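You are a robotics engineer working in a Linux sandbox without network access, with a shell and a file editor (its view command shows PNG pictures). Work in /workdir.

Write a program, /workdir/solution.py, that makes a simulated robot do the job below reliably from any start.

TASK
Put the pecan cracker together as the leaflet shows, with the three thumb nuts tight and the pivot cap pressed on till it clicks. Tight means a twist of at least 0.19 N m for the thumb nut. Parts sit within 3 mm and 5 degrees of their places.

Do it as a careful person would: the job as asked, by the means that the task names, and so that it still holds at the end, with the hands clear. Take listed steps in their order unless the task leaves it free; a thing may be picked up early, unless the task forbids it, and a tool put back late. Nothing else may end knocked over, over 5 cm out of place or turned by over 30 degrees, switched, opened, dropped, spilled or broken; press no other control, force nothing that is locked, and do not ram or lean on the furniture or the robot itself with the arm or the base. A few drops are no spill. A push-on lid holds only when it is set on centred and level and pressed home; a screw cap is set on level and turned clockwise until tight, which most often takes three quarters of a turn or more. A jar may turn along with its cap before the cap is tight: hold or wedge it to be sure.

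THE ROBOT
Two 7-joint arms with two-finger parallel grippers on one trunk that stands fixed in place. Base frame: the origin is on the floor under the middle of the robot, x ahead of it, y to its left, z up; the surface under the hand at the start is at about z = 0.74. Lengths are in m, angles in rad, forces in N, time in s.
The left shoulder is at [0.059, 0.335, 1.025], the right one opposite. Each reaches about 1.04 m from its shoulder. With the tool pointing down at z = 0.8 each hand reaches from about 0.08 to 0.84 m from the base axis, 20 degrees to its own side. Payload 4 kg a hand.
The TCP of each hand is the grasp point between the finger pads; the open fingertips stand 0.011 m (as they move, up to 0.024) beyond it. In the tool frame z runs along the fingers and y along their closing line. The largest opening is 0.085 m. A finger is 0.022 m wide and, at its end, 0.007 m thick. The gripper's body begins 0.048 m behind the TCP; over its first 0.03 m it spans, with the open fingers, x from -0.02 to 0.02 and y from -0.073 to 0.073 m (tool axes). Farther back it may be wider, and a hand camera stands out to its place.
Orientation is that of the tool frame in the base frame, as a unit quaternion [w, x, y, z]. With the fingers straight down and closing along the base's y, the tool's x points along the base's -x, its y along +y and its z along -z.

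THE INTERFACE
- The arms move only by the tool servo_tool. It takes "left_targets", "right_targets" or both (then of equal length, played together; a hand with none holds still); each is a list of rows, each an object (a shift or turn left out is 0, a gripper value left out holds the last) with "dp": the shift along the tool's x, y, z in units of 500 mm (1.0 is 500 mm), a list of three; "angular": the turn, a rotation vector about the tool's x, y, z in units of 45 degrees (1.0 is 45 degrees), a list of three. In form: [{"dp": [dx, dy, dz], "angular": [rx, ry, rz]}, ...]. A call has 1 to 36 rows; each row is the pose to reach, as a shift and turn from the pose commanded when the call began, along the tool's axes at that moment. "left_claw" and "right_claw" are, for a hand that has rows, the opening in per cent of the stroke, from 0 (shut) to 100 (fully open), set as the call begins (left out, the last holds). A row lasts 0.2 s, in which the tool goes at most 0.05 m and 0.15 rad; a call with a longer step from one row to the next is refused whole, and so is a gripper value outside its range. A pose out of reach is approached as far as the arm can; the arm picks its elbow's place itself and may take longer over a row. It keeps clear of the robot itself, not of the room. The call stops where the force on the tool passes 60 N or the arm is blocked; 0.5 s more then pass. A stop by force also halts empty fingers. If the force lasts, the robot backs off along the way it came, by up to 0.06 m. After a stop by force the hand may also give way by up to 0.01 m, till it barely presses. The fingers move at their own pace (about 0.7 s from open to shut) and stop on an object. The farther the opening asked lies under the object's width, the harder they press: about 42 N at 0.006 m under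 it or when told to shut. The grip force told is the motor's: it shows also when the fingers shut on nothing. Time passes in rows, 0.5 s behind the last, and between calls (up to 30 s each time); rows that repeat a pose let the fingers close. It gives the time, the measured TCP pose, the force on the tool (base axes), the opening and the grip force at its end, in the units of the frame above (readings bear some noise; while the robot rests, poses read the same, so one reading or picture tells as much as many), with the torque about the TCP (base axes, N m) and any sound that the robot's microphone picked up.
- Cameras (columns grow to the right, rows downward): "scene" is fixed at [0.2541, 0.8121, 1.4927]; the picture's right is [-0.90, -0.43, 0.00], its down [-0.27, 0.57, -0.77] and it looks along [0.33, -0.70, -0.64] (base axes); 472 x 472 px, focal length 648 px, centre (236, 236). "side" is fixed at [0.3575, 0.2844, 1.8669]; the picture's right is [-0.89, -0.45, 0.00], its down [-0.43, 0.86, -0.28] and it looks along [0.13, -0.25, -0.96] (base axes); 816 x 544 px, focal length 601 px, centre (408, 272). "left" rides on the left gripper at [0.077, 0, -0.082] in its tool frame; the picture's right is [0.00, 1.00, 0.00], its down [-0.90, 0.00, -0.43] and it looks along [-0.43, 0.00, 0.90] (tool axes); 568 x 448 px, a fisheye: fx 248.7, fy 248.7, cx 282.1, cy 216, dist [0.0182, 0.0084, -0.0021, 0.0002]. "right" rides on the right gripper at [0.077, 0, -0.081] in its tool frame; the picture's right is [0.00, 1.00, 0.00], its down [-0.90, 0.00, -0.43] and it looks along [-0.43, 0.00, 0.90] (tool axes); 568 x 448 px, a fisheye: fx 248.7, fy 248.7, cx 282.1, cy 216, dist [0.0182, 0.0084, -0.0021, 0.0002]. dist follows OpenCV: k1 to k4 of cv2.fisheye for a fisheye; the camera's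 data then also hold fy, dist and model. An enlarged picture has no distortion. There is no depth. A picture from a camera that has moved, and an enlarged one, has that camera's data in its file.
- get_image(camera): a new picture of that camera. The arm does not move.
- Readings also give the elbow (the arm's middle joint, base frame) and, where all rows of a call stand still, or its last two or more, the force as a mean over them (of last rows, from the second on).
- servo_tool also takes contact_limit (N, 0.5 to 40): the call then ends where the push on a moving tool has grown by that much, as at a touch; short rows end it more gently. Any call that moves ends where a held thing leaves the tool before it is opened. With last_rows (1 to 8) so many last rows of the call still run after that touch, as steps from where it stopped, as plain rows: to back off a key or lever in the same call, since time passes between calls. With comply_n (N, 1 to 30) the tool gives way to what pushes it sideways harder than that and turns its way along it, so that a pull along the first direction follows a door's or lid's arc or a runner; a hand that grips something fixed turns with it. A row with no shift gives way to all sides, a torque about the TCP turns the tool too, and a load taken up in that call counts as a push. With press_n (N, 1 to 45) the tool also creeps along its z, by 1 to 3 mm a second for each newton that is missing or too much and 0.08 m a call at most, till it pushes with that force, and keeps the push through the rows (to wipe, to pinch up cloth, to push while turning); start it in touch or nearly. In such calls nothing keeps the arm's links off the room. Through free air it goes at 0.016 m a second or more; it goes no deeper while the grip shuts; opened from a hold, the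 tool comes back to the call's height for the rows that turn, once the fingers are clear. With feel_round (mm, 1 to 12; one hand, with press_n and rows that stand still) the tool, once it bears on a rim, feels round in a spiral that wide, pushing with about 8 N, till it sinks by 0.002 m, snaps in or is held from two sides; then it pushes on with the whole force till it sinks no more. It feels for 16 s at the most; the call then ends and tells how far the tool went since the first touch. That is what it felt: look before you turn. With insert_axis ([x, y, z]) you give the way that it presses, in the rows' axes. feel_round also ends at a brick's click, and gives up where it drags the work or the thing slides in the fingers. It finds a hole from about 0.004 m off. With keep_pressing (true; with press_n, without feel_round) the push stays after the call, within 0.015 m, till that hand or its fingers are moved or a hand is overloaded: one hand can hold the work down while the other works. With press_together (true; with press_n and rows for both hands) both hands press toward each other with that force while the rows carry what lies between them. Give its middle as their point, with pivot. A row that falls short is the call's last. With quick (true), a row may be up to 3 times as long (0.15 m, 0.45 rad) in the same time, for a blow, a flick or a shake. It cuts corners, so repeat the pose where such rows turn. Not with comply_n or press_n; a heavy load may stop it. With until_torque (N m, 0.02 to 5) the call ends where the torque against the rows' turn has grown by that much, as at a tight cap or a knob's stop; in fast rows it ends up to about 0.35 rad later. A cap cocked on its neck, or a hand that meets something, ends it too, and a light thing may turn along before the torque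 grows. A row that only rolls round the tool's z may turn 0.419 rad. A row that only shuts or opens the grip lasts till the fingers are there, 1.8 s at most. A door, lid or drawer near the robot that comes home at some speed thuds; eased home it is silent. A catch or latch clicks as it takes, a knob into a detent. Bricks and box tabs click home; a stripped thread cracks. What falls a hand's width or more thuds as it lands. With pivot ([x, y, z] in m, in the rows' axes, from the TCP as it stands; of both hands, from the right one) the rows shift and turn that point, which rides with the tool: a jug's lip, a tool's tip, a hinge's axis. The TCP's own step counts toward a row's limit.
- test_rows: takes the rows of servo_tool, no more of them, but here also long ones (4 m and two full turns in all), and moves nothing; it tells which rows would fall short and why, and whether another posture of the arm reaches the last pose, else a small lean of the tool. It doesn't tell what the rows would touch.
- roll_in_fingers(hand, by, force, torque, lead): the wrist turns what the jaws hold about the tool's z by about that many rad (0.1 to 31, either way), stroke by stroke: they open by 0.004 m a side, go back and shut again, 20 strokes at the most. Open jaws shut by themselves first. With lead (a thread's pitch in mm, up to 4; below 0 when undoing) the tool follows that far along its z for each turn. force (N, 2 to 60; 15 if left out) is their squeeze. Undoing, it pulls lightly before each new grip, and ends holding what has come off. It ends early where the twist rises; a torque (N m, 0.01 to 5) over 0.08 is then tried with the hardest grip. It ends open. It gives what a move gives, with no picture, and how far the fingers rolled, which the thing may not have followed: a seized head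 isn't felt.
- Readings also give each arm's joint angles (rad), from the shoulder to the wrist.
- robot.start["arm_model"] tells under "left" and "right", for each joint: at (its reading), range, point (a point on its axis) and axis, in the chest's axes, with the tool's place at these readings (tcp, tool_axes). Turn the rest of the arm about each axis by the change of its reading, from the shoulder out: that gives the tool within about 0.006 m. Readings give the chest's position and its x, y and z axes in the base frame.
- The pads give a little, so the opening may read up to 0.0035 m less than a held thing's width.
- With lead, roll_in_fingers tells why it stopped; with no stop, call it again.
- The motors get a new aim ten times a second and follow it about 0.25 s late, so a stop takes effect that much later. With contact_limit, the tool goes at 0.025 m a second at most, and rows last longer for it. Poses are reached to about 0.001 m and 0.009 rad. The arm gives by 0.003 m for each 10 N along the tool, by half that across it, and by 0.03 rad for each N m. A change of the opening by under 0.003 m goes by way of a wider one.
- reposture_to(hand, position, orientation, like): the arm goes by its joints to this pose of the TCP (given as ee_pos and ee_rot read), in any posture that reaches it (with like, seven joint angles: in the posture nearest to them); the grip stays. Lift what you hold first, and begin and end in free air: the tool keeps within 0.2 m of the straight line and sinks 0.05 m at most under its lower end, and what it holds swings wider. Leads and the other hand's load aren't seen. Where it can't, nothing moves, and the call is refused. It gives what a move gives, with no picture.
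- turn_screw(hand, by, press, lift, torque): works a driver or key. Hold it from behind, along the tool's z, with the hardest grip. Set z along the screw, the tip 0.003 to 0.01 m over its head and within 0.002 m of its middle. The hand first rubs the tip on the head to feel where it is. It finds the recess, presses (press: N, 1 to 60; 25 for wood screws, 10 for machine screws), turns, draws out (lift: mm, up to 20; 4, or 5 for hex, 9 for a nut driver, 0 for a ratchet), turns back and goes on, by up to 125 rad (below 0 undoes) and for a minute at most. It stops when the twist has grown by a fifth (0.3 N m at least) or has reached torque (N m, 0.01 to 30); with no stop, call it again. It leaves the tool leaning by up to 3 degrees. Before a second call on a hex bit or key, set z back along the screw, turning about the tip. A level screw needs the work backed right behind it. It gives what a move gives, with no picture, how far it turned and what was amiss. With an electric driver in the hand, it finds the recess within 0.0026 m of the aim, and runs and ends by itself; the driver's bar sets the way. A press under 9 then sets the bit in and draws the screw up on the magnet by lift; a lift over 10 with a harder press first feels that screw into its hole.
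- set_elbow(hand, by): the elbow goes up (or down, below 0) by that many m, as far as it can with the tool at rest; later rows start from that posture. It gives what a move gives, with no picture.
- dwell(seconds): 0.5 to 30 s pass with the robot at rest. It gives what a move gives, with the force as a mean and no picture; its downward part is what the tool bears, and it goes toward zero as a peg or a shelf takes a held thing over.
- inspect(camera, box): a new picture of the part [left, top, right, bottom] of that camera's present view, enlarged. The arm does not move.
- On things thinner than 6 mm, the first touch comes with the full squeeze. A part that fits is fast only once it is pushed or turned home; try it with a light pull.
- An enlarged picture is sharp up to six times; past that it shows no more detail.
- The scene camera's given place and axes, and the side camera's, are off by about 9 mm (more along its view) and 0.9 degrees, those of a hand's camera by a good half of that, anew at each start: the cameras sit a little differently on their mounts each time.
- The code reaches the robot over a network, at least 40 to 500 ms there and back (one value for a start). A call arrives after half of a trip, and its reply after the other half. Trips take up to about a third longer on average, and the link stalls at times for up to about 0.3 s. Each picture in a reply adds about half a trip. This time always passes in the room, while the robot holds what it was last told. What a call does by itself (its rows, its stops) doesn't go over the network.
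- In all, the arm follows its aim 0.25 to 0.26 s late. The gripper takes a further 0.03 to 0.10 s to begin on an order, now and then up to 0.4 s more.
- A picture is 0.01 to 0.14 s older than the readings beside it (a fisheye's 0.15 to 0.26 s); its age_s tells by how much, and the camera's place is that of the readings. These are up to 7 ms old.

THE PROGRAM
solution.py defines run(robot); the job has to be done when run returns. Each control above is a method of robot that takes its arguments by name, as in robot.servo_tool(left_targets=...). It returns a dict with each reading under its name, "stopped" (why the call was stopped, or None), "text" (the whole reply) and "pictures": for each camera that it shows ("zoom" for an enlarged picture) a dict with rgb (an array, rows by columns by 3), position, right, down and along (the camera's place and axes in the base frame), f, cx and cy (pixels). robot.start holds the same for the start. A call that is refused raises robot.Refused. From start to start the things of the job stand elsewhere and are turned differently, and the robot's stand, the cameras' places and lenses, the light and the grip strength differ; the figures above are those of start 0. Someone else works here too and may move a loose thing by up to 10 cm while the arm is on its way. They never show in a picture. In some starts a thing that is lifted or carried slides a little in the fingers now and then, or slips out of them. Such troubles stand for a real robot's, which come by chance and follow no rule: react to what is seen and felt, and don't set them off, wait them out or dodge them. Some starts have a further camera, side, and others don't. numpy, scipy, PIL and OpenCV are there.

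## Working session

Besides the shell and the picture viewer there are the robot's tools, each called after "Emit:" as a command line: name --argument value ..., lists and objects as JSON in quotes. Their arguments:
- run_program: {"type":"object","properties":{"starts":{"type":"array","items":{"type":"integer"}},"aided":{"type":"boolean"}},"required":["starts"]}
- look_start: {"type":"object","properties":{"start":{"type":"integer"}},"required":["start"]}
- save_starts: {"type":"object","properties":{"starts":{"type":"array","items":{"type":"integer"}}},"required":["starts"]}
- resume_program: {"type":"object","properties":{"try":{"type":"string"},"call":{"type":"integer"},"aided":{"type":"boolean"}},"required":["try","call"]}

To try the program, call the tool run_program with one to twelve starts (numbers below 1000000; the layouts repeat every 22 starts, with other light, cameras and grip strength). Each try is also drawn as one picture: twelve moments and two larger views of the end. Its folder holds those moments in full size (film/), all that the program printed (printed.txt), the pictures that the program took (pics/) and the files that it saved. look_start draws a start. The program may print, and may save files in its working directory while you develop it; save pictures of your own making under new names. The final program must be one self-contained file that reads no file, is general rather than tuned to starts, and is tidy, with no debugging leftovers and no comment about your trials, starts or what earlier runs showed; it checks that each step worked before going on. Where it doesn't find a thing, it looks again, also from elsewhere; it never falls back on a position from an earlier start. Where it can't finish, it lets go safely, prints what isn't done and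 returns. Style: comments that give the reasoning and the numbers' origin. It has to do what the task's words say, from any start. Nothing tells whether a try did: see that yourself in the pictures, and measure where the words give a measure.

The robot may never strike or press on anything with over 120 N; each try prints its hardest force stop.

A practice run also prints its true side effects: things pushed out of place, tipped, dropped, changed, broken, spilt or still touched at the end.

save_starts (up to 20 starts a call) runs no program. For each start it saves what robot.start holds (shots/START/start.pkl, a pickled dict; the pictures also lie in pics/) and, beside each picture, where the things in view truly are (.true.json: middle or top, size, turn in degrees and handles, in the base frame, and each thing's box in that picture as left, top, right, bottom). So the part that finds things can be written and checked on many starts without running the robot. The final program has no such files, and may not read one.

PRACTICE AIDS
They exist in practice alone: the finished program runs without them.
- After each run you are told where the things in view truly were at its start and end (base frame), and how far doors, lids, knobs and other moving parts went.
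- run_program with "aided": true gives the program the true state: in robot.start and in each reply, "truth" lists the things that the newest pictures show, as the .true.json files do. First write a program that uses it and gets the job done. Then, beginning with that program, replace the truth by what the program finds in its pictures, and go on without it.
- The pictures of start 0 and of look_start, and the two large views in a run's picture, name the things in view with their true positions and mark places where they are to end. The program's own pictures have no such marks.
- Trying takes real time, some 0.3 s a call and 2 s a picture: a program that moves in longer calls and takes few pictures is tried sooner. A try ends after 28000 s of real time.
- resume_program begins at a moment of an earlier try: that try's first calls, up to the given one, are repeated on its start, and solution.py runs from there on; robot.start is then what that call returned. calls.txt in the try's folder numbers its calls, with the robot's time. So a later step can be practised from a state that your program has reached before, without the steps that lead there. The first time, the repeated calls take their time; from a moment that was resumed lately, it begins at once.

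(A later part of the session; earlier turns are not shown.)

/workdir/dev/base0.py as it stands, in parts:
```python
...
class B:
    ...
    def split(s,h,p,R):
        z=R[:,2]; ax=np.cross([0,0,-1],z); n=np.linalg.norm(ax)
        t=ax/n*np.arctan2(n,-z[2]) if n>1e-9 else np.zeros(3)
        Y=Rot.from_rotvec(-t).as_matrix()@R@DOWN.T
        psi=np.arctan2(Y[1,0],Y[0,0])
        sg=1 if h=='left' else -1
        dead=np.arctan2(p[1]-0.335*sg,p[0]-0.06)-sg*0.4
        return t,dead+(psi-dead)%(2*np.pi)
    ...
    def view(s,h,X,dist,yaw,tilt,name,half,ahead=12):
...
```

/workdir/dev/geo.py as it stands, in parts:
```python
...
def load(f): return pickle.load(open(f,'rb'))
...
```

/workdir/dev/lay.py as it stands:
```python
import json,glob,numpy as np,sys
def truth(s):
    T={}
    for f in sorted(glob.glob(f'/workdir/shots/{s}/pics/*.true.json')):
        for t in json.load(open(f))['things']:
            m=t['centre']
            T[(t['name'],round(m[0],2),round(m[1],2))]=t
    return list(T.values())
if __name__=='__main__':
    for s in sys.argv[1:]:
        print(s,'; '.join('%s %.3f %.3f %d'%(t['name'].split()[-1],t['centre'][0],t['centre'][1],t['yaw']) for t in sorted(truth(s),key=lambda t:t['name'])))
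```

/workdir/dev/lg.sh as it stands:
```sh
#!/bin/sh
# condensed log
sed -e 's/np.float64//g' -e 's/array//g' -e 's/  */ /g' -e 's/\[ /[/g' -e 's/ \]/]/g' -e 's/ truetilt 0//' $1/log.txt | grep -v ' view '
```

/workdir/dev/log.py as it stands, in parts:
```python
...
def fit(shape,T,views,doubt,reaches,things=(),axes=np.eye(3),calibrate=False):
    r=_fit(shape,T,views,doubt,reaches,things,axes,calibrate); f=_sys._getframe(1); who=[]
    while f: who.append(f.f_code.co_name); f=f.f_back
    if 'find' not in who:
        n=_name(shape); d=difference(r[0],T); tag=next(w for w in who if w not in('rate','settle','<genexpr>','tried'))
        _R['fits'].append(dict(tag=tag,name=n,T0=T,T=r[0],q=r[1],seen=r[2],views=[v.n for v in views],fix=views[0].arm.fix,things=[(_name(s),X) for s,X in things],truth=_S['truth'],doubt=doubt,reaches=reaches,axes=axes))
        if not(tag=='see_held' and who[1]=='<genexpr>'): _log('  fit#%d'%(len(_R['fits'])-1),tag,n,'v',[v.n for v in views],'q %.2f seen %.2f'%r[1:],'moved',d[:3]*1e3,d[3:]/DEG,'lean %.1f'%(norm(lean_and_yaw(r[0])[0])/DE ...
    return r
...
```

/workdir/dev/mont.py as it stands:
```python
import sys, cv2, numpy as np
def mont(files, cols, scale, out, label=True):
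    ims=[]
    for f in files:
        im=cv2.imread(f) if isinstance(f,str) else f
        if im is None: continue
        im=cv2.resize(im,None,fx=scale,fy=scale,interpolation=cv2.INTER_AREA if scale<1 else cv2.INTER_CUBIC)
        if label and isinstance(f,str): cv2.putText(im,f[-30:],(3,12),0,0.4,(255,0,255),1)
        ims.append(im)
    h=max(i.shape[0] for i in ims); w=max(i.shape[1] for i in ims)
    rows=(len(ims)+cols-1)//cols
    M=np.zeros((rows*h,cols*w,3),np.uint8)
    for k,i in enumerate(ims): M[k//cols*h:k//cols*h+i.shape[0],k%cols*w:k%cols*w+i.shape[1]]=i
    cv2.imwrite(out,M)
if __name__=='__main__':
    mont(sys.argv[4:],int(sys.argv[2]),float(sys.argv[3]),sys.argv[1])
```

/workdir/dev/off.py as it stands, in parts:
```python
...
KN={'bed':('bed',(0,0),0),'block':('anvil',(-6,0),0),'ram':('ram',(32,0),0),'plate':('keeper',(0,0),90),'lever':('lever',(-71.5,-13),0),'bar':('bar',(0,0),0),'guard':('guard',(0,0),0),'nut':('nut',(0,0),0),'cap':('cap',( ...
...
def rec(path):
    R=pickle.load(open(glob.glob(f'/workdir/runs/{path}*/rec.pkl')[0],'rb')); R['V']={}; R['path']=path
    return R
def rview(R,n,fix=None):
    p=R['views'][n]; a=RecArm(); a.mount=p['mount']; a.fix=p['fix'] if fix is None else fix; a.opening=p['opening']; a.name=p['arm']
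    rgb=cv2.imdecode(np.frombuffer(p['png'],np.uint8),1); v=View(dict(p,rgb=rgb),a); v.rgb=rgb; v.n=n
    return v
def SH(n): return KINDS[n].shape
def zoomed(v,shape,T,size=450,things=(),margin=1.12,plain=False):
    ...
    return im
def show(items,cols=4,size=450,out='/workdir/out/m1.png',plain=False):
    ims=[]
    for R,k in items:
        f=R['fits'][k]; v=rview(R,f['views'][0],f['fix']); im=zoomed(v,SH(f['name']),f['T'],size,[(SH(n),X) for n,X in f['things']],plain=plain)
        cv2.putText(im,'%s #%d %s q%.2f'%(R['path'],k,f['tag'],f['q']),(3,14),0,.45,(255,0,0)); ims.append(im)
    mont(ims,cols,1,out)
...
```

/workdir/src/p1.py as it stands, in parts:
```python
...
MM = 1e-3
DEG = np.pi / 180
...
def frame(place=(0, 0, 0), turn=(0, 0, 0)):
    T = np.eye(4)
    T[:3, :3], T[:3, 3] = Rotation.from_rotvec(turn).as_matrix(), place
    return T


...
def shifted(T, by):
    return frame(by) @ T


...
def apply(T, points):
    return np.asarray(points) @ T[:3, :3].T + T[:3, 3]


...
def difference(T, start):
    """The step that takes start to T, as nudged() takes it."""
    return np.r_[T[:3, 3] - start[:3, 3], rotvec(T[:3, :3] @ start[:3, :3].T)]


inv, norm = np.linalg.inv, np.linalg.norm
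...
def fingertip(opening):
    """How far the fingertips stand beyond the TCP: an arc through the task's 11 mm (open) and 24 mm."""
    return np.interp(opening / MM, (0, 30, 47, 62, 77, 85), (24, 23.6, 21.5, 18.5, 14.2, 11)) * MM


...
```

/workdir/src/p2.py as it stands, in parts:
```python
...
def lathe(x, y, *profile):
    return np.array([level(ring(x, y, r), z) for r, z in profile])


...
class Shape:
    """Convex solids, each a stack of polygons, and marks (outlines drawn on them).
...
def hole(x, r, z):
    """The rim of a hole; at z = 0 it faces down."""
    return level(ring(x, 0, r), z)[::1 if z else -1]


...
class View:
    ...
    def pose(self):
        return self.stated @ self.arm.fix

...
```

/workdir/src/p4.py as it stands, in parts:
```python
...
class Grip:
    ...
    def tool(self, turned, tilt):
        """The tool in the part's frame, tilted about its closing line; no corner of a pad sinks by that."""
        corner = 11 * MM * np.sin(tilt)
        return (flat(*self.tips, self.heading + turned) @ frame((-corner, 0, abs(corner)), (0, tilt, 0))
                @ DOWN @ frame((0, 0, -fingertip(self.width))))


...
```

```bash
cd /workdir && dev/lg.sh runs/025_start241 | sed -n 530,600p | cut -c1-260
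```

```text
2033 find tray ('0.51', ([549.52, -290.44, 744.35]), '92') err [-0.49 -0.44 -0.4] yaw 2
2041 find bar ('0.78', ([622.49, 62.04, 744.54]), '-174') err [1.24 0.01 -0.36] yaw 0
2046 find guard ('0.84', ([579.6 , 286.44, 759.67]), '60') err [1.63 0.42 -0.18] yaw 0
2056 find nut ('0.78', ([354.06, -9. , 747.58]), '1') err [-57.94 245. 0.01] yaw 0
2066 find nut ('0.78', ([745.57, -400.01, 747.57]), '-1') err [0.57 -0.01 -0.01] yaw 0
2072 find cap ('0.65', ([744.32, -291.02, 747.55]), '-1') err [0.32 -0.02 -0.18] yaw 0
2072 MOUNT nut call 378
2075 PLAN nut left grip 0 tilt 0 cost 1.2 direct
2097 play l 10 t=1276 goal [354.1 -9. 827.7] off [-1.66 -0.4 -0.57] 0.3 open 85.3 G0 F [-0.5 -0.1 -0.4] M [-0.02 0. -0.01] q567 0.6 0.9 1.7 
2099 fit#179 see_loose nut v [93] q 0.91 seen 0.12 moved [-0.48 -0.73 -0.02] [0. 0.01 -2.41] lean 0.0 err [0.59 0.27 -0.01] yaw 0
2100 find nut ('0.90', ([353.56, -9.73, 747.56]), '-2') err [-58.44 244.27 -0.01] yaw 0
2103 play l 2 t=1279 goal [353.6 -9.7 807.6] off [-1.09 -0.37 -0.65] 0.2 open 43.2 G0 F [0.5 -0.9 -0.3] M [0. -0.03 0.04] q567 0.7 0.8 1.7 
2105 play l 12 t=1282 goal [353.6 -9.7 767.6] off [0.81 -2.87 0.15] 0.2 open 43.2 G0 F [-0.4 -0.3 0.5] M [-0.01 -0.04 0.01] q567 0.7 0.7 1.6 conta=8 
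2108 play l 3 t=1284 goal [353.8 -10.3 767.8] off [0.69 -2.25 0.34] 0.2 open 25.5 G42 F [0.4 0.5 -0.3] M [0.01 0.01 0.04] q567 0.7 0.7 1.6 
2108 INSERT nut call 383
2115 play l 17 t=1288 goal [409.8 36.6 840.] off [1.94 0.27 -0.41] 0.2 open 24.9 G43 F [0.4 0.6 1.] M [0.02 0. 0.01] q567 0.3 0.8 0.8 
2117 fit#180 see_held nut v [94] q 0.82 seen 0.07 moved [-0.85 -3.2 -0.68] [-1.61 0.26 -0.] lean 1.4 err [0.55 -2.24 3.59] yaw 0 truetilt 1
2117 fit#181 see_bed bed v [94] q 0.89 seen 0.89 moved [-0.41 -0.08 0.08] [-0.02 -0.03 0.02] lean 0.0 err [0.4 -0.01 0.08] yaw -0
2120 play l 3 t=1290 goal [410.1 39.2 831.6] off [1.32 0.32 -0.25] 0.2 open 24.9 G43 F [-0.3 -0.6 -0.9] M [0.02 -0.04 0.02] q567 0.3 0.8 0.8 
2123 fit#182 see_held nut v [95] q 0.95 seen 0.07 moved [-0.01 0.01 -0.34] [-0.77 0.18 -0.02] lean 0.6 err [0.72 -2.68 4.47] yaw 0 truetilt 2
2123 fit#183 see_bed bed v [95] q 0.94 seen 0.30 moved [0.35 0.41 0.34] [0.04 0. 0.02] lean 0.0 err [0.75 0.4 0.34] yaw -0
2127 play l 11 t=1292 goal [410.4 39.1 818.6] off [1.31 -0.99 12.09] 0.4 open 24.9 G43 F [-0.2 -0.6 1.2] M [0.02 -0.02 0.01] q567 0.3 0.8 0.8 conta=10 STOP row 5 (left hand): force on tool changed by as much as was a 
2129 play l 2 t=1294 goal [411.7 38.1 834.7] off [-0.9 -0.4 0.5] 0.1 open 24.9 G43 F [0.3 0.5 -0.9] M [-0.02 0.02 0.01] q567 0.3 0.8 0.8 
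2130 play l 3 t=1295 goal [410.4 39.1 832.3] off [-0.59 0.81 -1.01] 0.2 open 24.9 G43 F [-0.4 -0.2 -0.6] M [0.01 -0.03 -0.01] q567 0.3 0.8 0.8 
2133 fit#184 see_held nut v [96] q 0.89 seen 0.08 moved [0.14 0.16 -0.28] [0.09 0.02 -0.] lean 0.3 err [0.32 -1.95 3.68] yaw 0 truetilt 3
2133 fit#185 see_bed bed v [96] q 0.95 seen 0.29 moved [-0.09 -0.24 0.1] [0.02 0.01 0.] lean 0.0 err [0.66 0.16 0.1] yaw -0
2138 play l 12 t=1297 goal [410.2 38.8 818.7] off [0.85 0.14 12.04] 0.4 open 24.9 G43 F [-0.4 0.3 1.2] M [-0.02 -0.02 -0.02] q567 0.3 0.8 0.8 conta=10 STOP row 7 (left hand): force on tool changed by as much as was a 
2140 play l 2 t=1298 goal [411. 38.9 834.7] off [-0.1 -0.1 -0.7] 0.1 open 24.9 G42 F [0.1 0. -0.5] M [-0.02 -0.01 0.] q567 0.3 0.8 0.8 
2142 play l 3 t=1300 goal [410.2 38.8 832.4] off [-0.35 0.54 -0.46] 0.3 open 24.9 G43 F [0.2 -0.1 -0.3] M [0.03 0. 0.01] q567 0.3 0.8 0.7 
2145 fit#186 see_held nut v [97] q 0.92 seen 0.08 moved [0.05 0.23 -0.25] [0.17 -0.02 -0.01] lean 0.4 err [0.35 -2.22 3.94] yaw 0 truetilt 3
2145 fit#187 see_bed bed v [97] q 0.94 seen 0.30 moved [0.01 0.02 0.14] [0.03 0. 0.01] lean 0.0 err [0.67 0.19 0.14] yaw -0
2151 play l 12 t=1303 goal [409.9 37.5 818.9] off [-1.39 -0.66 4.51] 0.4 open 24.9 G42 F [-1.7 -1.5 8.7] M [-0.09 0.07 0.05] q567 0.3 0.8 0.7 conta=10 
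2153 play l 3 t=1305 goal [409.9 37.5 827.1] off [-1.09 -0.16 0.08] 0.4 open 24.9 G43 F [0.1 -3.3 -1.5] M [-0.07 0.04 -0.02] q567 0.3 0.8 0.7 
2156 play l 3 t=1306 goal [410.1 38.6 832.6] off [-0.62 0.57 0.26] 0.2 open 24.9 G42 F [-0.5 -0.2 0.8] M [-0.05 -0.03 -0.02] q567 0.3 0.8 0.8 
2159 fit#188 see_held nut v [98] q 0.95 seen 0.08 moved [-0.03 -0.3 -0.28] [-1.55 0.31 -0.] lean 1.5 err [0.59 -2.15 2.68] yaw 0
2159 fit#189 see_bed bed v [98] q 0.94 seen 0.29 moved [-0.11 -0.31 0.1] [0.02 0. -0.01] lean 0.0 err [1.56 -0.13 0.1] yaw -0
2163 play l 12 t=1308 goal [410.1 39. 819.3] off [-1.41 0.31 11.41] 0.1 open 24.9 G42 F [0.4 -0.2 0.2] M [-0.01 -0.01 0.02] q567 0.4 0.8 0.7 conta=10 STOP row 7 (left hand): force on tool changed by as much as was a 
2165 play l 2 t=1310 goal [408.7 39.3 834.7] off [0. 0.5 -0.5] 0.2 open 24.9 G43 F [-0.6 -0.1 0.] M [0.03 -0.01 0.] q567 0.4 0.8 0.7 
2167 play l 3 t=1311 goal [409.9 37.8 832.9] off [0.52 0.28 -0.14] 0.1 open 24.9 G43 F [-0.1 -0.1 -0.9] M [0.01 -0.01 0.01] q567 0.4 0.8 0.7 
2170 fit#190 see_held nut v [99] q 0.95 seen 0.08 moved [0.03 0.09 -0.17] [-0.22 0.04 -0.01] lean 0.3 err [1.08 -2.28 2.49] yaw 0 truetilt 2
2170 fit#191 see_bed bed v [99] q 0.94 seen 0.30 moved [0.2 0.06 0.2] [0.03 -0.01 -0.01] lean 0.0 err [1.76 -0.06 0.2] yaw -0
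2174 play l 12 t=1313 goal [409. 37.9 819.5] off [0.47 0.14 11.38] 0.3 open 24.9 G43 F [-0.3 0.2 -0.1] M [0. 0.01 0.02] q567 0.4 0.9 0.7 conta=10 STOP row 7 (left hand): force on tool changed by as much as was a 
2176 play l 2 t=1314 goal [409.5 38. 834.9] off [0.9 0. -0.1] 0.2 open 24.9 G43 F [0.1 -0.3 -0.3] M [-0.08 0.01 0.02] q567 0.4 0.9 0.7 
2179 play l 3 t=1316 goal [410. 37.7 833.2] off [-0.21 -0.37 0.38] 0.2 open 24.9 G42 F [0.3 -0.8 -0.6] M [0.02 0.01 0.] q567 0.4 0.9 0.7 
2181 fit#192 see_held nut v [100] q 0.97 seen 0.08 moved [0.07 0.1 -0.17] [-0.02 -0.04 -0.01] lean 0.2 err [0.49 -1.76 2.72] yaw 0 truetilt 2
2181 fit#193 see_bed bed v [100] q 0.94 seen 0.30 moved [-0.15 -0.13 -0.24] [0. -0. 0.02] lean 0.0 err [1.61 -0.19 -0.24] yaw -0
2186 play l 12 t=1319 goal [410.8 37.3 819.3] off [-1.19 -0.66 10.34] 0.4 open 24.9 G43 F [-2. -1. -0.3] M [-0.01 0.05 -0.02] q567 0.4 0.8 0.7 conta=10 STOP row 8 (left hand): force on tool changed by as much as was a 
2187 play l 2 t=1320 goal [409.6 36.6 833.6] off [1.6 -0.1 -0.3] 0.3 open 24.9 G43 F [0.5 0.9 -0.9] M [0.04 0.01 0.01] q567 0.4 0.9 0.7 
2189 play l 3 t=1321 goal [409.8 37.4 833.] off [0.99 -0.45 -0.15] 0.3 open 24.9 G43 F [0.1 -0.8 -0.7] M [0. -0.03 -0.02] q567 0.4 0.9 0.7 
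2191 fit#194 see_held nut v [101] q 0.96 seen 0.08 moved [0.02 0.16 -0.12] [0.18 -0.08 -0.02] lean 0.4 err [0.34 -1.35 3.07] yaw 0 truetilt 2
2191 fit#195 see_bed bed v [101] q 0.94 seen 0.30 moved [0.04 0.48 0.13] [0.02 -0.01 0.01] lean 0.0 err [1.64 0.28 0.13] yaw -0
2197 play l 12 t=1325 goal [409.4 35.5 819.6] off [-1. 0.41 3.94] 0.5 open 24.9 G43 F [-1.7 1.1 5.9] M [0.03 0.11 0.02] q567 0.4 0.8 0.7 conta=10 
2199 play l 3 t=1326 goal [409.4 35.5 819.6] off [-1. 0.41 4.04] 0.5 open 33.2 G0 F [-0.8 -0.1 0.4] M [-0.02 -0.01 -0.01] q567 0.4 0.8 0.7 
2201 play l 4 t=1328 goal [409.1 35.6 880.6] off [0.16 1.71 0.67] 0.3 open 33.2 G0 F [0.4 -0.2 -0.7] M [0.02 -0.01 0.] q567 0.3 1.0 0.8 
2201 TIGHTEN nut call 414
2206 play l 27 t=1334 goal [409.5 36.1 871.8] off [0.34 0.06 -1.49] 0.6 open 33.2 G0 F [0.3 -0.6 0.1] M [0.01 0. -0.04] q567 -0.2 0.9 -1.5 
2208 fit#196 see_bed bed v [102] q 0.95 seen 0.31 moved [-0.28 -0.99 0.14] [0. 0.02 -0.04] lean 0.0 err [1.36 -0.71 0.14] yaw -0
2211 play l 17 t=1339 goal [409.2 35.2 811.8] off [1.3 -0.3 -0.92] 0.6 open 33.2 G0 F [0.3 0.5 -0.1] M [-0.02 0.04 0.01] q567 -0.2 0.7 -1.5 conta=8 
2213 play l 3 t=1341 goal [409.4 35.2 811.7] off [-0.85 0.82 -0.67] 0.4 open 25.7 G43 F [-2.8 0.7 0.5] M [0.09 0.09 -0.01] q567 -0.3 0.7 -1.5 
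2224 play l 25 t=1346 goal [409.2 35.2 811.3] off [-1.3 0.1 -0.72] 0.3 open 25.7 G43 F [-3.8 0.7 0.4] M [-0.03 -0.02 -0.01] q567 0.5 0.8 1.0 until=0.15 
2230 play l 27 t=1353 goal [409.2 35.2 811.8] off [-0.1 0.3 -0.82] 0.1 open 33.2 G0 F [0. 0.2 -0.2] M [0.02 0. 0.01] q567 -0.3 0.7 -1.5 
2232 play l 3 t=1355 goal [409.2 35.2 811.7] off [-0.39 0.87 -0.02] 0.2 open 25.5 G43 F [-2.1 1.3 -0.1] M [0.03 0.03 -0.01] q567 -0.3 0.7 -1.5 
2242 play l 25 t=1360 goal [409.2 35.2 811.3] off [-0.9 0.1 -0.12] 0.1 open 25.5 G43 F [-4.9 1.1 0.7] M [-0.09 -0.07 0.03] q567 0.5 0.8 1.0 until=0.15 
2249 play l 27 t=1367 goal [409.2 35.2 811.8] off [0.8 -0.6 0.18] 0.4 open 33.2 G0 F [-0.3 -0.3 0.1] M [-0.02 0. 0.01] q567 -0.3 0.7 -1.5 
2251 play l 3 t=1368 goal [409.3 35.1 811.8] off [-1. 0.38 -0.04] 0.4 open 25.5 G43 F [-1.9 1. 1.1] M [0.03 0.03 0.01] q567 -0.3 0.7 -1.5 
2262 play l 25 t=1374 goal [409.2 35.2 811.3] off [-0.8 0.5 -0.02] 0.3 open 25.5 G43 F [-4.9 4. 3.4] M [-0.03 -0.07 0.04] q567 0.5 0.8 1.0 until=0.15 
2269 play l 27 t=1381 goal [409.2 35.2 811.8] off [-0.6 -0.3 -0.42] 0.3 open 33.4 G0 F [-0.3 0.6 -0.4] M [-0.02 0.01 -0.01] q567 -0.3 0.7 -1.5 
2272 play l 3 t=1382 goal [409.1 35.2 811.8] off [-0.83 -0.06 -0.17] 0.5 open 25.8 G43 F [-3.1 1. 1.4] M [-0.01 0.1 0.02] q567 -0.3 0.7 -1.5 
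2284 play l 25 t=1388 goal [409.2 35.2 811.3] off [-0.7 0.6 -0.32] 0.3 open 25.8 G43 F [-1.6 1.1 0.] M [-0.02 0.01 -0.03] q567 0.5 0.8 1.0 until=0.15 
2290 play l 27 t=1394 goal [409.2 35.2 811.8] off [-0.4 0.8 0.08] 0.3 open 33.0 G0 F [0.2 0. -0.3] M [0.04 0.01 -0.04] q567 -0.3 0.7 -1.4 
2292 play l 3 t=1396 goal [409.2 35.3 811.8] off [-0.86 0.52 0.37] 0.3 open 25.3 G44 F [-2.9 0.5 1.3] M [0. 0.04 0.02] q567 -0.3 0.7 -1.4 
```

```bash
cd /workdir && cat > dev/held.py <<'EOF'
# replay the first look after each grasp with variants of see_held
from off import *
import os
def cases(pats):
  for pat in pats:
    for d in sorted(glob.glob('/workdir/runs/%s*/rec.pkl'%pat)):
        R=pickle.load(open(d,'rb')); F=R['fits']; last=None; R['path']=d
        for k,f in enumerate(F):
            if f['tag'] in('take','see_loose'): last=1
            if f['tag']=='see_held' and last:
                last=None
                c=[t for t in f['truth'] or [] if KN.get(t['name'].split()[-1],[0])[0]==f['name']]
                sh=SH(f['name']); m=apply(f['T0'],sh.middle)
                t=min(c,key=lambda t:norm(np.array(t['centre'])-m),default=None)
                if t is None or f['T0'][2,2]<.9 or norm(np.array(t['centre'])-m)>.03: continue
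                p=R['views'][f['views'][0]]
                if p['png'] is None: continue
                yield dict(run=d.split('/')[-2],k=k,f={a:b for a,b in f.items() if a!='truth'},t=t,view=p)
if __name__=='__main__':
    C=list(cases(sys.argv[1:])); print(len(C)); pickle.dump(C,open('/workdir/out/held.pkl','wb'))
EOF
cd dev && OMP_NUM_THREADS=1 python held.py 015 016 019 021 022 023 025 && python - <<'EOF'
import pickle,collections
C=pickle.load(open('/workdir/out/held.pkl','rb'))
print(collections.Counter(c['f']['name'] for c in C)); print(C[-1]['t'])
EOF
```

```text
209
Counter({'nut': 57, 'anvil': 49, 'guard': 23, 'ram': 20, 'cap': 20, 'lever': 16, 'keeper': 14, 'bar': 10})
{'name': 'shell guard', 'centre': [0.427, -0.017, 0.831], 'size': [0.055, 0.046, 0.04], 'yaw': -101.0, 'tilt': 0, 'foot_top_z': [0.811, 0.851]}
```

```bash
cd /workdir/dev && cat > held2.py <<'EOF'
from off import *
C=pickle.load(open('/workdir/out/held.pkl','rb'))
def view_of(c):
    R={'views':[c['view']]}; return rview(R,0,c['f']['fix'])
def variant(shape,hold,width,view,mode):
    pads = frame((0, 0, fingertip(width) - 6 * MM))
    dz={'z':1.5}.get(mode,0.7); dx={'z':1.5}.get(mode,2)
    def tried(T):
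        T, quality, _ = fit(shape, T, [view], (dx, 0.7, dz, 0.7, 3, 0.7), (2.5, 1.5, 1, 0.6, 0.4), axes=view.tool[:3, :3])
        return quality, T
    quality, T = tried(view.tool @ hold); q0=quality; ms=0
    if quality < 0.8:
        slides = itertools.product((0, -4, 4), (0, 3, 6), (0, -7, 7, -15, 15))
        slid = max((tried(view.tool @ pads @ frame((x * MM, 0, z * MM), (0, tip * DEG, 0)) @ inv(pads) @ hold) for x, z, tip in slides), key=first)
        if slid[0] > quality + 0.1: quality, T = tried(slid[1]); ms=1
    out={'base':(quality,T)}
    mid=apply(T,shape.middle); sight=mid-view.pose[:3,3]; X=view.tool[:3,0]
    moved=(mid-apply(view.tool@hold,shape.middle))@X
    for th in 1.0,1.5:
        ex=moved-th*MM
        out['a%.1f'%th]=tried(shifted(T,-sight*ex/(sight@X))) if ex>0 else (quality,T)
    return out,q0,ms,moved
rows=[]
part=int(sys.argv[1])
for c in C[part::2]:
    f=c['f']; v=view_of(c); sh=SH(f['name']); hold=inv(v.tool)@f['T0']
    o,q0,ms,moved=variant(sh,hold,c['view']['opening'],v,'base')
    A=v.tool[:3,:3]; tr=np.array(c['t']['centre'])
    rows.append(dict(run=c['run'],name=f['name'],tilt=c['t']['tilt'],q0=q0,ms=ms,moved=moved*1e3,before=(tr-apply(f['T0'],sh.middle))@A*1e3,**{k:(q,(tr-apply(T,sh.middle))@A*1e3) for k,(q,T) in o.items()}))
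pickle.dump(rows,open('/workdir/out/held_%d.pkl'%part,'wb'))
EOF
(OMP_NUM_THREADS=1 python held2.py 0 & OMP_NUM_THREADS=1 python held2.py 1; wait); cat > held3.py <<'EOF'
import pickle,numpy as np
np.set_printoptions(precision=1,suppress=True,linewidth=200)
R=sum((pickle.load(open('/workdir/out/held_%d.pkl'%k,'rb')) for k in(0,1)),[])
for n in sorted({r['name'] for r in R}):
    S=[r for r in R if r['name']==n]; b=np.array([r['base'][1] for r in S]); m=np.median(b,0)
    print(n,len(S),'median',m,'q0<.8:',sum(r['q0']<.8 for r in S),'multi',sum(r['ms'] for r in S),*[(k,np.sqrt(np.mean((np.array([r[k][1] for r in S])-m)**2,0))) for k in('base','a1.0','a1.5')])
    for r in S:
        if r['moved']>1 or np.linalg.norm(r['base'][1]-m)>2 or r['ms']: print('   ',r['run'],'t%d q%.2f ms%d mv%.1f'%(r['tilt'],r['q0'],r['ms'],r['moved']),r['before']-m,*['%.2f %s'%(r[k][0],r[k][1]-m) for k in('base','a1.0','a1.5')])
EOF
python held3.py
```

```text
anvil 49 median [-0.  -0.1 -0.6] q0<.8: 2 multi 1 ('base', array([0.8, 0.6, 0.6])) ('a1.0', array([0.8, 0.6, 0.6])) ('a1.5', array([0.8, 0.6, 0.6]))
    022_start237 t2 q0.91 ms0 mv1.4 [0.9 1.  3.3] 0.91 [-0.5  0.8  1.7] 0.94 [-0.1  0.8  1.1] 0.91 [-0.5  0.8  1.7]
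    023_start225 t0 q0.98 ms0 mv1.1 [ 0.4  0.8 -0.2] 0.98 [-0.7  0.1 -0.5] 0.98 [-0.6  0.1 -0.6] 0.98 [-0.7  0.1 -0.5]
    023_start237 t2 q0.87 ms0 mv0.5 [-0.6  0.2  3.2] 0.87 [-1.1 -0.2  2. ] 0.87 [-1.1 -0.2  2. ] 0.87 [-1.1 -0.2  2. ]
    025_start225 t0 q0.97 ms0 mv1.1 [0.8 1.  0.2] 0.97 [-0.3  0.5 -0.2] 0.97 [-0.2  0.5 -0.2] 0.97 [-0.3  0.5 -0.2]
    025_start241 t3 q0.50 ms1 mv-0.8 [-0.4  1.6  3.8] 0.79 [0.4 1.3 0. ] 0.79 [0.4 1.3 0. ] 0.79 [0.4 1.3 0. ]
    025_start241 t0 q0.91 ms0 mv-0.9 [ 0.6 -0.4 -2. ] 0.91 [ 1.5 -0.4 -1.4] 0.91 [ 1.5 -0.4 -1.4] 0.91 [ 1.5 -0.4 -1.4]
bar 10 median [ 0.3  0.4 -0.3] q0<.8: 1 multi 1 ('base', array([0.8, 0.6, 0.4])) ('a1.0', array([0.8, 0.6, 0.4])) ('a1.5', array([0.8, 0.6, 0.4]))
    025_start237 t1 q0.77 ms1 mv-0.8 [-1.  -1.3  2.9] 0.98 [-0.1 -1.2 -0.5] 0.98 [-0.1 -1.2 -0.5] 0.98 [-0.1 -1.2 -0.5]
cap 20 median [ 2.1  0.1 -3.5] q0<.8: 14 multi 13 ('base', array([2.1, 0.4, 1.8])) ('a1.0', array([2.1, 0.4, 1.8])) ('a1.5', array([2.1, 0.4, 1.8]))
    019_start220 t0 q0.74 ms1 mv-2.2 [-2.2  0.4  2.3] 0.90 [ 0.1  0.3 -1.1] 0.90 [ 0.1  0.3 -1.1] 0.90 [ 0.1  0.3 -1.1]
    019_start225 t0 q0.77 ms0 mv0.7 [-2.5  0.   2.8] 0.77 [-3.2 -0.1  2.7] 0.77 [-3.2 -0.1  2.7] 0.77 [-3.2 -0.1  2.7]
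    019_start237 t0 q0.91 ms0 mv-0.2 [-2.1 -0.1  2. ] 0.91 [-1.8 -0.3  2. ] 0.91 [-1.8 -0.3  2. ] 0.91 [-1.8 -0.3  2. ]
    025_start220 t0 q0.78 ms1 mv-1.8 [-2.   0.1  2.6] 0.98 [-0.2 -0.  -0.3] 0.98 [-0.2 -0.  -0.3] 0.98 [-0.2 -0.  -0.3]
    025_start220 t0 q0.73 ms1 mv-3.4 [-3.4  0.1  3. ] 0.92 [-0.1  0.  -0.5] 0.92 [-0.1  0.  -0.5] 0.92 [-0.1  0.  -0.5]
    025_start228 t3 q0.74 ms1 mv-4.1 [-2.4 -0.5  2.1] 0.93 [ 1.7 -0.7 -1.3] 0.93 [ 1.7 -0.7 -1.3] 0.93 [ 1.7 -0.7 -1.3]
    025_start236 t0 q0.79 ms1 mv-2.6 [-2.6 -0.   2.3] 0.98 [-0.   0.2 -0.7] 0.98 [-0.   0.2 -0.7] 0.98 [-0.   0.2 -0.7]
    025_start236 t0 q0.80 ms1 mv-3.2 [-3.1 -0.5  3.9] 0.93 [ 0.1 -0.4  0.6] 0.93 [ 0.1 -0.4  0.6] 0.93 [ 0.1 -0.4  0.6]
    025_start237 t1 q0.91 ms0 mv-1.5 [-3.   0.3  1. ] 0.91 [-1.4  0.3  1.4] 0.91 [-1.4  0.3  1.4] 0.91 [-1.4  0.3  1.4]
    025_start241 t3 q0.75 ms1 mv-3.5 [-1.2  0.2  4. ] 0.97 [ 2.3  0.1 -2.4] 0.97 [ 2.3  0.1 -2.4] 0.97 [ 2.3  0.1 -2.4]
    019_start220 t0 q0.80 ms0 mv-0.1 [-4.5  0.5  2.8] 0.80 [-4.4  0.3  2.7] 0.80 [-4.4  0.3  2.7] 0.80 [-4.4  0.3  2.7]
    019_start228 t0 q0.80 ms1 mv-3.2 [-2.4 -0.5  3.7] 0.98 [ 0.7 -0.7  0.2] 0.98 [ 0.7 -0.7  0.2] 0.98 [ 0.7 -0.7  0.2]
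    025_start220 t0 q0.76 ms1 mv-5.2 [-3.  -0.2  0.7] 0.94 [ 2.2 -0.2 -2.6] 0.94 [ 2.2 -0.2 -2.6] 0.94 [ 2.2 -0.2 -2.6]
    025_start225 t0 q0.88 ms0 mv0.6 [-3.1 -0.4  3.9] 0.88 [-3.7 -0.6  3.6] 0.88 [-3.7 -0.6  3.6] 0.88 [-3.7 -0.6  3.6]
    025_start228 t0 q0.76 ms1 mv-3.1 [-1.7  0.4  2.7] 0.92 [ 1.4  0.3 -0.8] 0.92 [ 1.4  0.3 -0.8] 0.92 [ 1.4  0.3 -0.8]
    025_start236 t0 q0.78 ms1 mv-4.2 [-2.8  0.2  2. ] 0.98 [ 1.4  0.3 -1.2] 0.98 [ 1.4  0.3 -1.2] 0.98 [ 1.4  0.3 -1.2]
    025_start237 t0 q0.88 ms0 mv-0.2 [-2.3 -0.2  2.7] 0.88 [-2.1 -0.1  2.5] 0.88 [-2.1 -0.1  2.5] 0.88 [-2.1 -0.1  2.5]
    025_start237 t0 q0.79 ms1 mv-2.7 [-1.2  0.8  3.2] 0.97 [ 1.5  0.3 -0.2] 0.97 [ 1.5  0.3 -0.2] 0.97 [ 1.5  0.3 -0.2]
    025_start241 t0 q0.76 ms1 mv-2.8 [-2.8 -0.8  3.5] 0.95 [ 0.  -0.6  0.2] 0.95 [ 0.  -0.6  0.2] 0.95 [ 0.  -0.6  0.2]
    025_start241 t0 q0.81 ms0 mv-1.1 [-4.5  0.8  2.8] 0.81 [-3.4  0.7  2.8] 0.81 [-3.4  0.7  2.8] 0.81 [-3.4  0.7  2.8]
guard 23 median [ 0.4  0.2 -0.5] q0<.8: 11 multi 0 ('base', array([0.9, 0.4, 0.4])) ('a1.0', array([0.9, 0.4, 0.4])) ('a1.5', array([0.9, 0.4, 0.4]))
keeper 14 median [ 0.9 -0.1 -0.6] q0<.8: 0 multi 0 ('base', array([0.9, 0.7, 0.4])) ('a1.0', array([0.9, 0.7, 0.4])) ('a1.5', array([0.9, 0.7, 0.4]))
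    019_start238 t1 q0.96 ms0 mv-1.2 [-2.8  0.7  3.1] 0.96 [-1.6  1.2  1. ] 0.96 [-1.6  1.2  1. ] 0.96 [-1.6  1.2  1. ]
    025_start225 t0 q0.97 ms0 mv1.2 [ 2.   0.3 -0. ] 0.97 [ 0.7  0.1 -0.1] 0.97 [ 0.8  0.1 -0.2] 0.97 [ 0.7  0.1 -0.1]
lever 16 median [ 0.1  0.5 -0.1] q0<.8: 1 multi 0 ('base', array([0.6, 0.4, 1.1])) ('a1.0', array([0.6, 0.4, 1.1])) ('a1.5', array([0.6, 0.4, 1.1]))
    019_start220 t0 q0.95 ms0 mv0.4 [ 1.7 -0.1 -0.2] 0.95 [1.4 0.2 1.6] 0.95 [1.4 0.2 1.6] 0.95 [1.4 0.2 1.6]
    019_start237 t0 q0.80 ms0 mv1.1 [1.  0.2 0.1] 0.80 [-0.  -0.1  1.1] 0.80 [ 0.  -0.2  1.3] 0.80 [-0.  -0.1  1.1]
nut 57 median [ 0.2  0.  -0.2] q0<.8: 4 multi 4 ('base', array([0.9, 0.5, 1.3])) ('a1.0', array([0.8, 0.5, 1.2])) ('a1.5', array([0.8, 0.5, 1.2]))
    019_start222 t1 q0.93 ms0 mv0.7 [-1.2 -0.6  3.2] 0.93 [-1.9 -0.2  2.6] 0.93 [-1.9 -0.2  2.6] 0.93 [-1.9 -0.2  2.6]
    019_start222 t180 q0.46 ms1 mv-2.0 [-3.  -1.  -0.6] 0.76 [-1.  -0.3 -4.4] 0.76 [-1.  -0.3 -4.4] 0.76 [-1.  -0.3 -4.4]
    019_start238 t180 q0.43 ms1 mv-2.6 [-2.1 -0.4  0.1] 0.76 [ 0.4 -0.6 -5.5] 0.76 [ 0.4 -0.6 -5.5] 0.76 [ 0.4 -0.6 -5.5]
    025_start220 t1 q0.97 ms0 mv1.0 [1.6 0.1 0.2] 0.97 [ 0.6 -0.   0.1] 0.96 [ 0.6 -0.   0.1] 0.97 [ 0.6 -0.   0.1]
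    025_start241 t1 q0.82 ms0 mv3.1 [1.  1.2 5. ] 0.82 [-2.1  0.9  4.3] 0.86 [0.1 1.  1.4] 0.88 [-0.4  1.   2. ]
    019_start228 t20 q0.64 ms1 mv-0.9 [ 0.3 -0.7 -1.9] 0.88 [ 1.2 -0.7 -1.3] 0.88 [ 1.2 -0.7 -1.3] 0.88 [ 1.2 -0.7 -1.3]
    025_start220 t0 q0.89 ms0 mv-1.6 [ 0.   0.6 -2.2] 0.89 [ 1.6  0.5 -1.8] 0.89 [ 1.6  0.5 -1.8] 0.89 [ 1.6  0.5 -1.8]
    025_start220 t1 q0.89 ms0 mv-1.9 [ 0.3  0.2 -2.1] 0.89 [ 2.2  0.  -1.6] 0.89 [ 2.2  0.  -1.6] 0.89 [ 2.2  0.  -1.6]
    025_start225 t0 q0.99 ms0 mv1.3 [0.3 1.4 0.5] 0.99 [-1.   1.2  0.2] 0.99 [-0.7  1.2 -0.3] 0.99 [-1.   1.2  0.2]
    025_start225 t1 q0.97 ms0 mv1.5 [0.4 0.4 0.7] 0.97 [-1.   0.2  0.3] 0.98 [-0.6  0.2 -0.3] 0.97 [-1.   0.2  0.3]
    025_start228 t20 q0.64 ms1 mv-0.2 [ 1.4  0.3 -2.1] 0.88 [ 1.6  0.3 -1.3] 0.88 [ 1.6  0.3 -1.3] 0.88 [ 1.6  0.3 -1.3]
    025_start241 t1 q0.88 ms0 mv0.3 [ 3.   0.3 -2. ] 0.88 [ 2.7  0.5 -1.5] 0.88 [ 2.7  0.5 -1.5] 0.88 [ 2.7  0.5 -1.5]
ram 20 median [0.2 0.  0.3] q0<.8: 2 multi 1 ('base', array([0.8, 0.6, 0.5])) ('a1.0', array([0.8, 0.6, 0.5])) ('a1.5', array([0.8, 0.6, 0.5]))
    019_start225 t0 q0.94 ms0 mv1.2 [0.2 0.5 0.1] 0.94 [-1.  -0.1  0.5] 0.94 [-0.9 -0.2  0.3] 0.94 [-1.  -0.1  0.5]
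    025_start220 t0 q0.78 ms0 mv-0.3 [ 1.5  0.7 -0.2] 0.78 [ 1.8  0.8 -0.6] 0.78 [ 1.8  0.8 -0.6] 0.78 [ 1.8  0.8 -0.6]
    025_start241 t5 q0.75 ms1 mv-1.7 [-2.1 -0.3  2.3] 0.92 [-0.4 -0.7 -0.2] 0.92 [-0.4 -0.7 -0.2] 0.92 [-0.4 -0.7 -0.2]
```

```bash
cd /workdir/dev && cat > capv.py <<'EOF'
from off import *
C=[c for c in pickle.load(open('/workdir/out/held.pkl','rb')) if c['f']['name']==sys.argv[1]]
ims=[]
for c in C[int(sys.argv[2])::3][:6]:
    f=c['f']; v=rview({'views':[c['view']]},0,f['fix']); sh=SH(f['name'])
    for pl in True,False:
        im=zoomed(v,sh,f['T'],400,plain=pl,margin=1.3); cv2.putText(im,'%s q%.2f'%(c['run'],f['q']),(3,14),0,.45,(255,0,0)); ims.append(im)
mont(ims,4,1,'/workdir/out/m1.png')
EOF
python capv.py cap 0
```

```text
(no output)
```

View /workdir/out/m1.png

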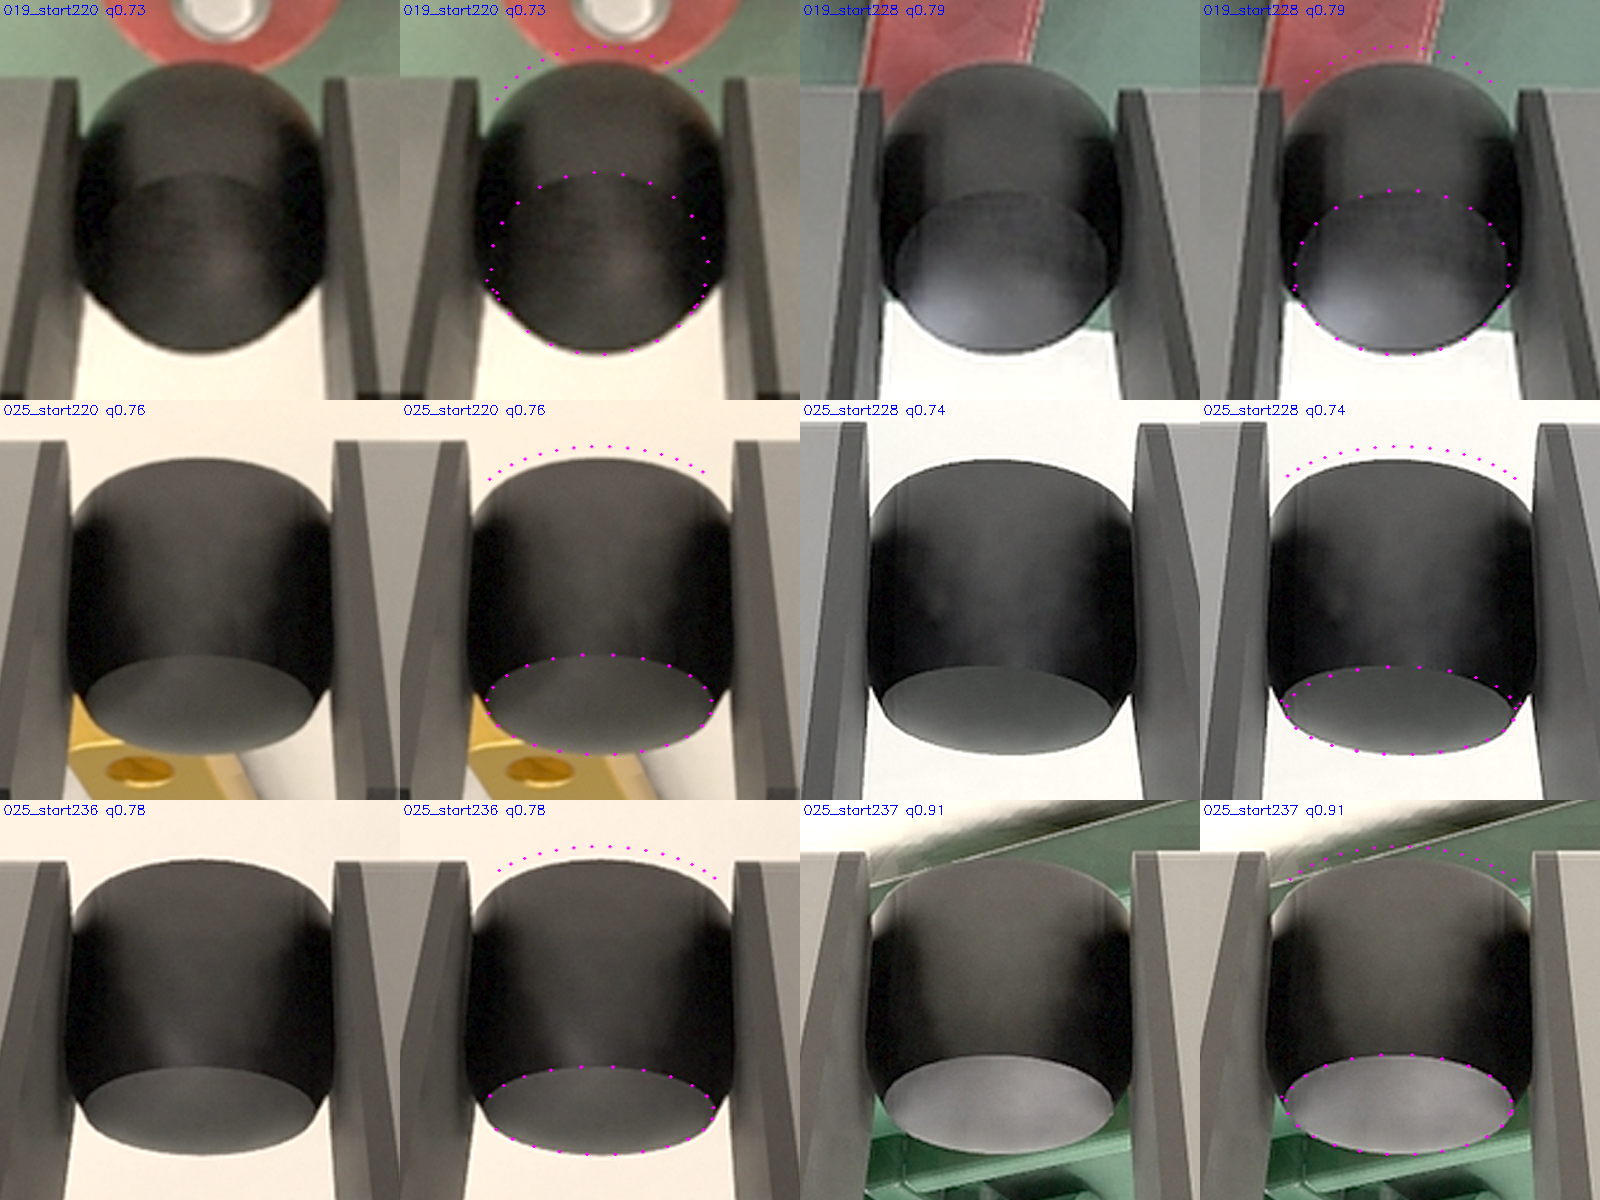

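```bash
cd /workdir/dev && cat > capm.py <<'EOF'
from off import *
C=[c for c in pickle.load(open('/workdir/out/held.pkl','rb')) if c['f']['name']=='cap']
V=[rview({'views':[c['view']]},0,c['f']['fix']) for c in C]
def ev(prof):
    sh=Shape([lathe(0,0,*prof)],[hole(0,prof[-1][0],prof[-1][1]),hole(0,5.5,0)]); Q=[];E=[];L=[]
    for c,v in zip(C,V):
        T,q,_=fit(sh,c['f']['T0'],[v],(2,.7,.7,.7,3,.7),(2.5,1.5,1,.6,.4),axes=v.tool[:3,:3])
        Q.append(q); E.append((np.array(c['t']['centre'])-apply(T,sh.middle))@v.tool[:3,:3]*1e3); L.append(difference(T,c['f']['T0'])[3:]@v.tool[:3,1]/DEG)
    print(prof,'q %.3f min %.2f'%(np.mean(Q),min(Q)),np.mean(E,0),np.std(E,0),'tip %.1f %.1f'%(np.mean(L),np.std(L)),flush=True)
ev([(9.95,.15),(9.85,10.9),(8,15.45)])
for r0,z1 in itertools.product((7,8,8.5,9),(1.5,2,3,4.5)): ev([(r0,0),(9.95,z1),(9.85,10.9),(8,15.45)])
for z0 in 1,1.5: ev([(9.95,z0),(9.85,10.9),(8,15.45)])
EOF
OMP_NUM_THREADS=1 python capm.py; grep -h -A0 "cap" ../start0/pics/000_side.json | head -3; python - <<'EOF'
import pickle
C=[c for c in pickle.load(open('/workdir/out/held.pkl','rb')) if c['f']['name']=='cap']
print(C[0]['t'])
EOF
```

```text
[(9.95, 0.15), (9.85, 10.9), (8, 15.45)] q 0.797 min 0.73 [-0.62  0.04 -0.82] [0.87 0.39 0.73] tip 0.6 1.2
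[(7, 0), (9.95, 1.5), (9.85, 10.9), (8, 15.45)] q 0.901 min 0.73 [-0.48  0.04 -0.94] [0.78 0.39 0.64] tip 0.3 0.8
[(7, 0), (9.95, 2), (9.85, 10.9), (8, 15.45)] q 0.916 min 0.79 [-0.55  0.04 -0.89] [0.72 0.39 0.65] tip 0.3 0.8
[(7, 0), (9.95, 3), (9.85, 10.9), (8, 15.45)] q 0.914 min 0.79 [-0.79  0.05 -0.72] [0.83 0.38 0.76] tip 0.9 0.7
[(7, 0), (9.95, 4.5), (9.85, 10.9), (8, 15.45)] q 0.829 min 0.74 [-0.82  0.04 -0.7 ] [0.88 0.38 0.75] tip 0.9 0.9
[(8, 0), (9.95, 1.5), (9.85, 10.9), (8, 15.45)] q 0.901 min 0.73 [-0.48  0.04 -0.94] [0.77 0.39 0.62] tip 0.3 0.8
[(8, 0), (9.95, 2), (9.85, 10.9), (8, 15.45)] q 0.931 min 0.79 [-0.52  0.04 -0.91] [0.71 0.38 0.62] tip 0.3 0.6
[(8, 0), (9.95, 3), (9.85, 10.9), (8, 15.45)] q 0.936 min 0.85 [-0.82  0.04 -0.69] [0.85 0.38 0.73] tip 1.0 0.8
[(8, 0), (9.95, 4.5), (9.85, 10.9), (8, 15.45)] q 0.898 min 0.78 [-0.89  0.04 -0.65] [0.88 0.38 0.72] tip 1.2 1.0
[(8.5, 0), (9.95, 1.5), (9.85, 10.9), (8, 15.45)] q 0.897 min 0.73 [-0.44  0.03 -0.97] [0.8  0.39 0.65] tip 0.3 0.8
[(8.5, 0), (9.95, 2), (9.85, 10.9), (8, 15.45)] q 0.927 min 0.79 [-0.47  0.04 -0.95] [0.76 0.39 0.66] tip 0.3 0.6
[(8.5, 0), (9.95, 3), (9.85, 10.9), (8, 15.45)] q 0.941 min 0.82 [-0.61  0.04 -0.85] [0.82 0.38 0.7 ] tip 0.7 0.6
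[(8.5, 0), (9.95, 4.5), (9.85, 10.9), (8, 15.45)] q 0.930 min 0.85 [-0.66  0.04 -0.81] [0.85 0.38 0.7 ] tip 0.8 0.7
[(9, 0), (9.95, 1.5), (9.85, 10.9), (8, 15.45)] q 0.881 min 0.72 [-0.37  0.03 -1.01] [0.82 0.39 0.66] tip 0.1 0.9
[(9, 0), (9.95, 2), (9.85, 10.9), (8, 15.45)] q 0.906 min 0.74 [-0.32  0.03 -1.05] [0.82 0.4  0.72] tip 0.1 0.7
[(9, 0), (9.95, 3), (9.85, 10.9), (8, 15.45)] q 0.905 min 0.76 [-0.39  0.04 -1.01] [0.84 0.39 0.73] tip 0.3 0.6
[(9, 0), (9.95, 4.5), (9.85, 10.9), (8, 15.45)] q 0.903 min 0.76 [-0.41  0.04 -1.  ] [0.86 0.39 0.74] tip 0.3 0.7
[(9.95, 1), (9.85, 10.9), (8, 15.45)] q 0.855 min 0.71 [-0.47  0.03 -0.93] [0.9  0.4  0.75] tip 0.4 1.0
[(9.95, 1.5), (9.85, 10.9), (8, 15.45)] q 0.901 min 0.73 [-0.48  0.04 -0.94] [0.78 0.39 0.64] tip 0.3 0.8
{'name': 'pivot cap', 'centre': [0.707, 0.001, 0.821], 'size': [0.02, 0.02, 0.016], 'yaw': 159.0, 'tilt': 0, 'foot_top_z': [0.813, 0.829]}
```

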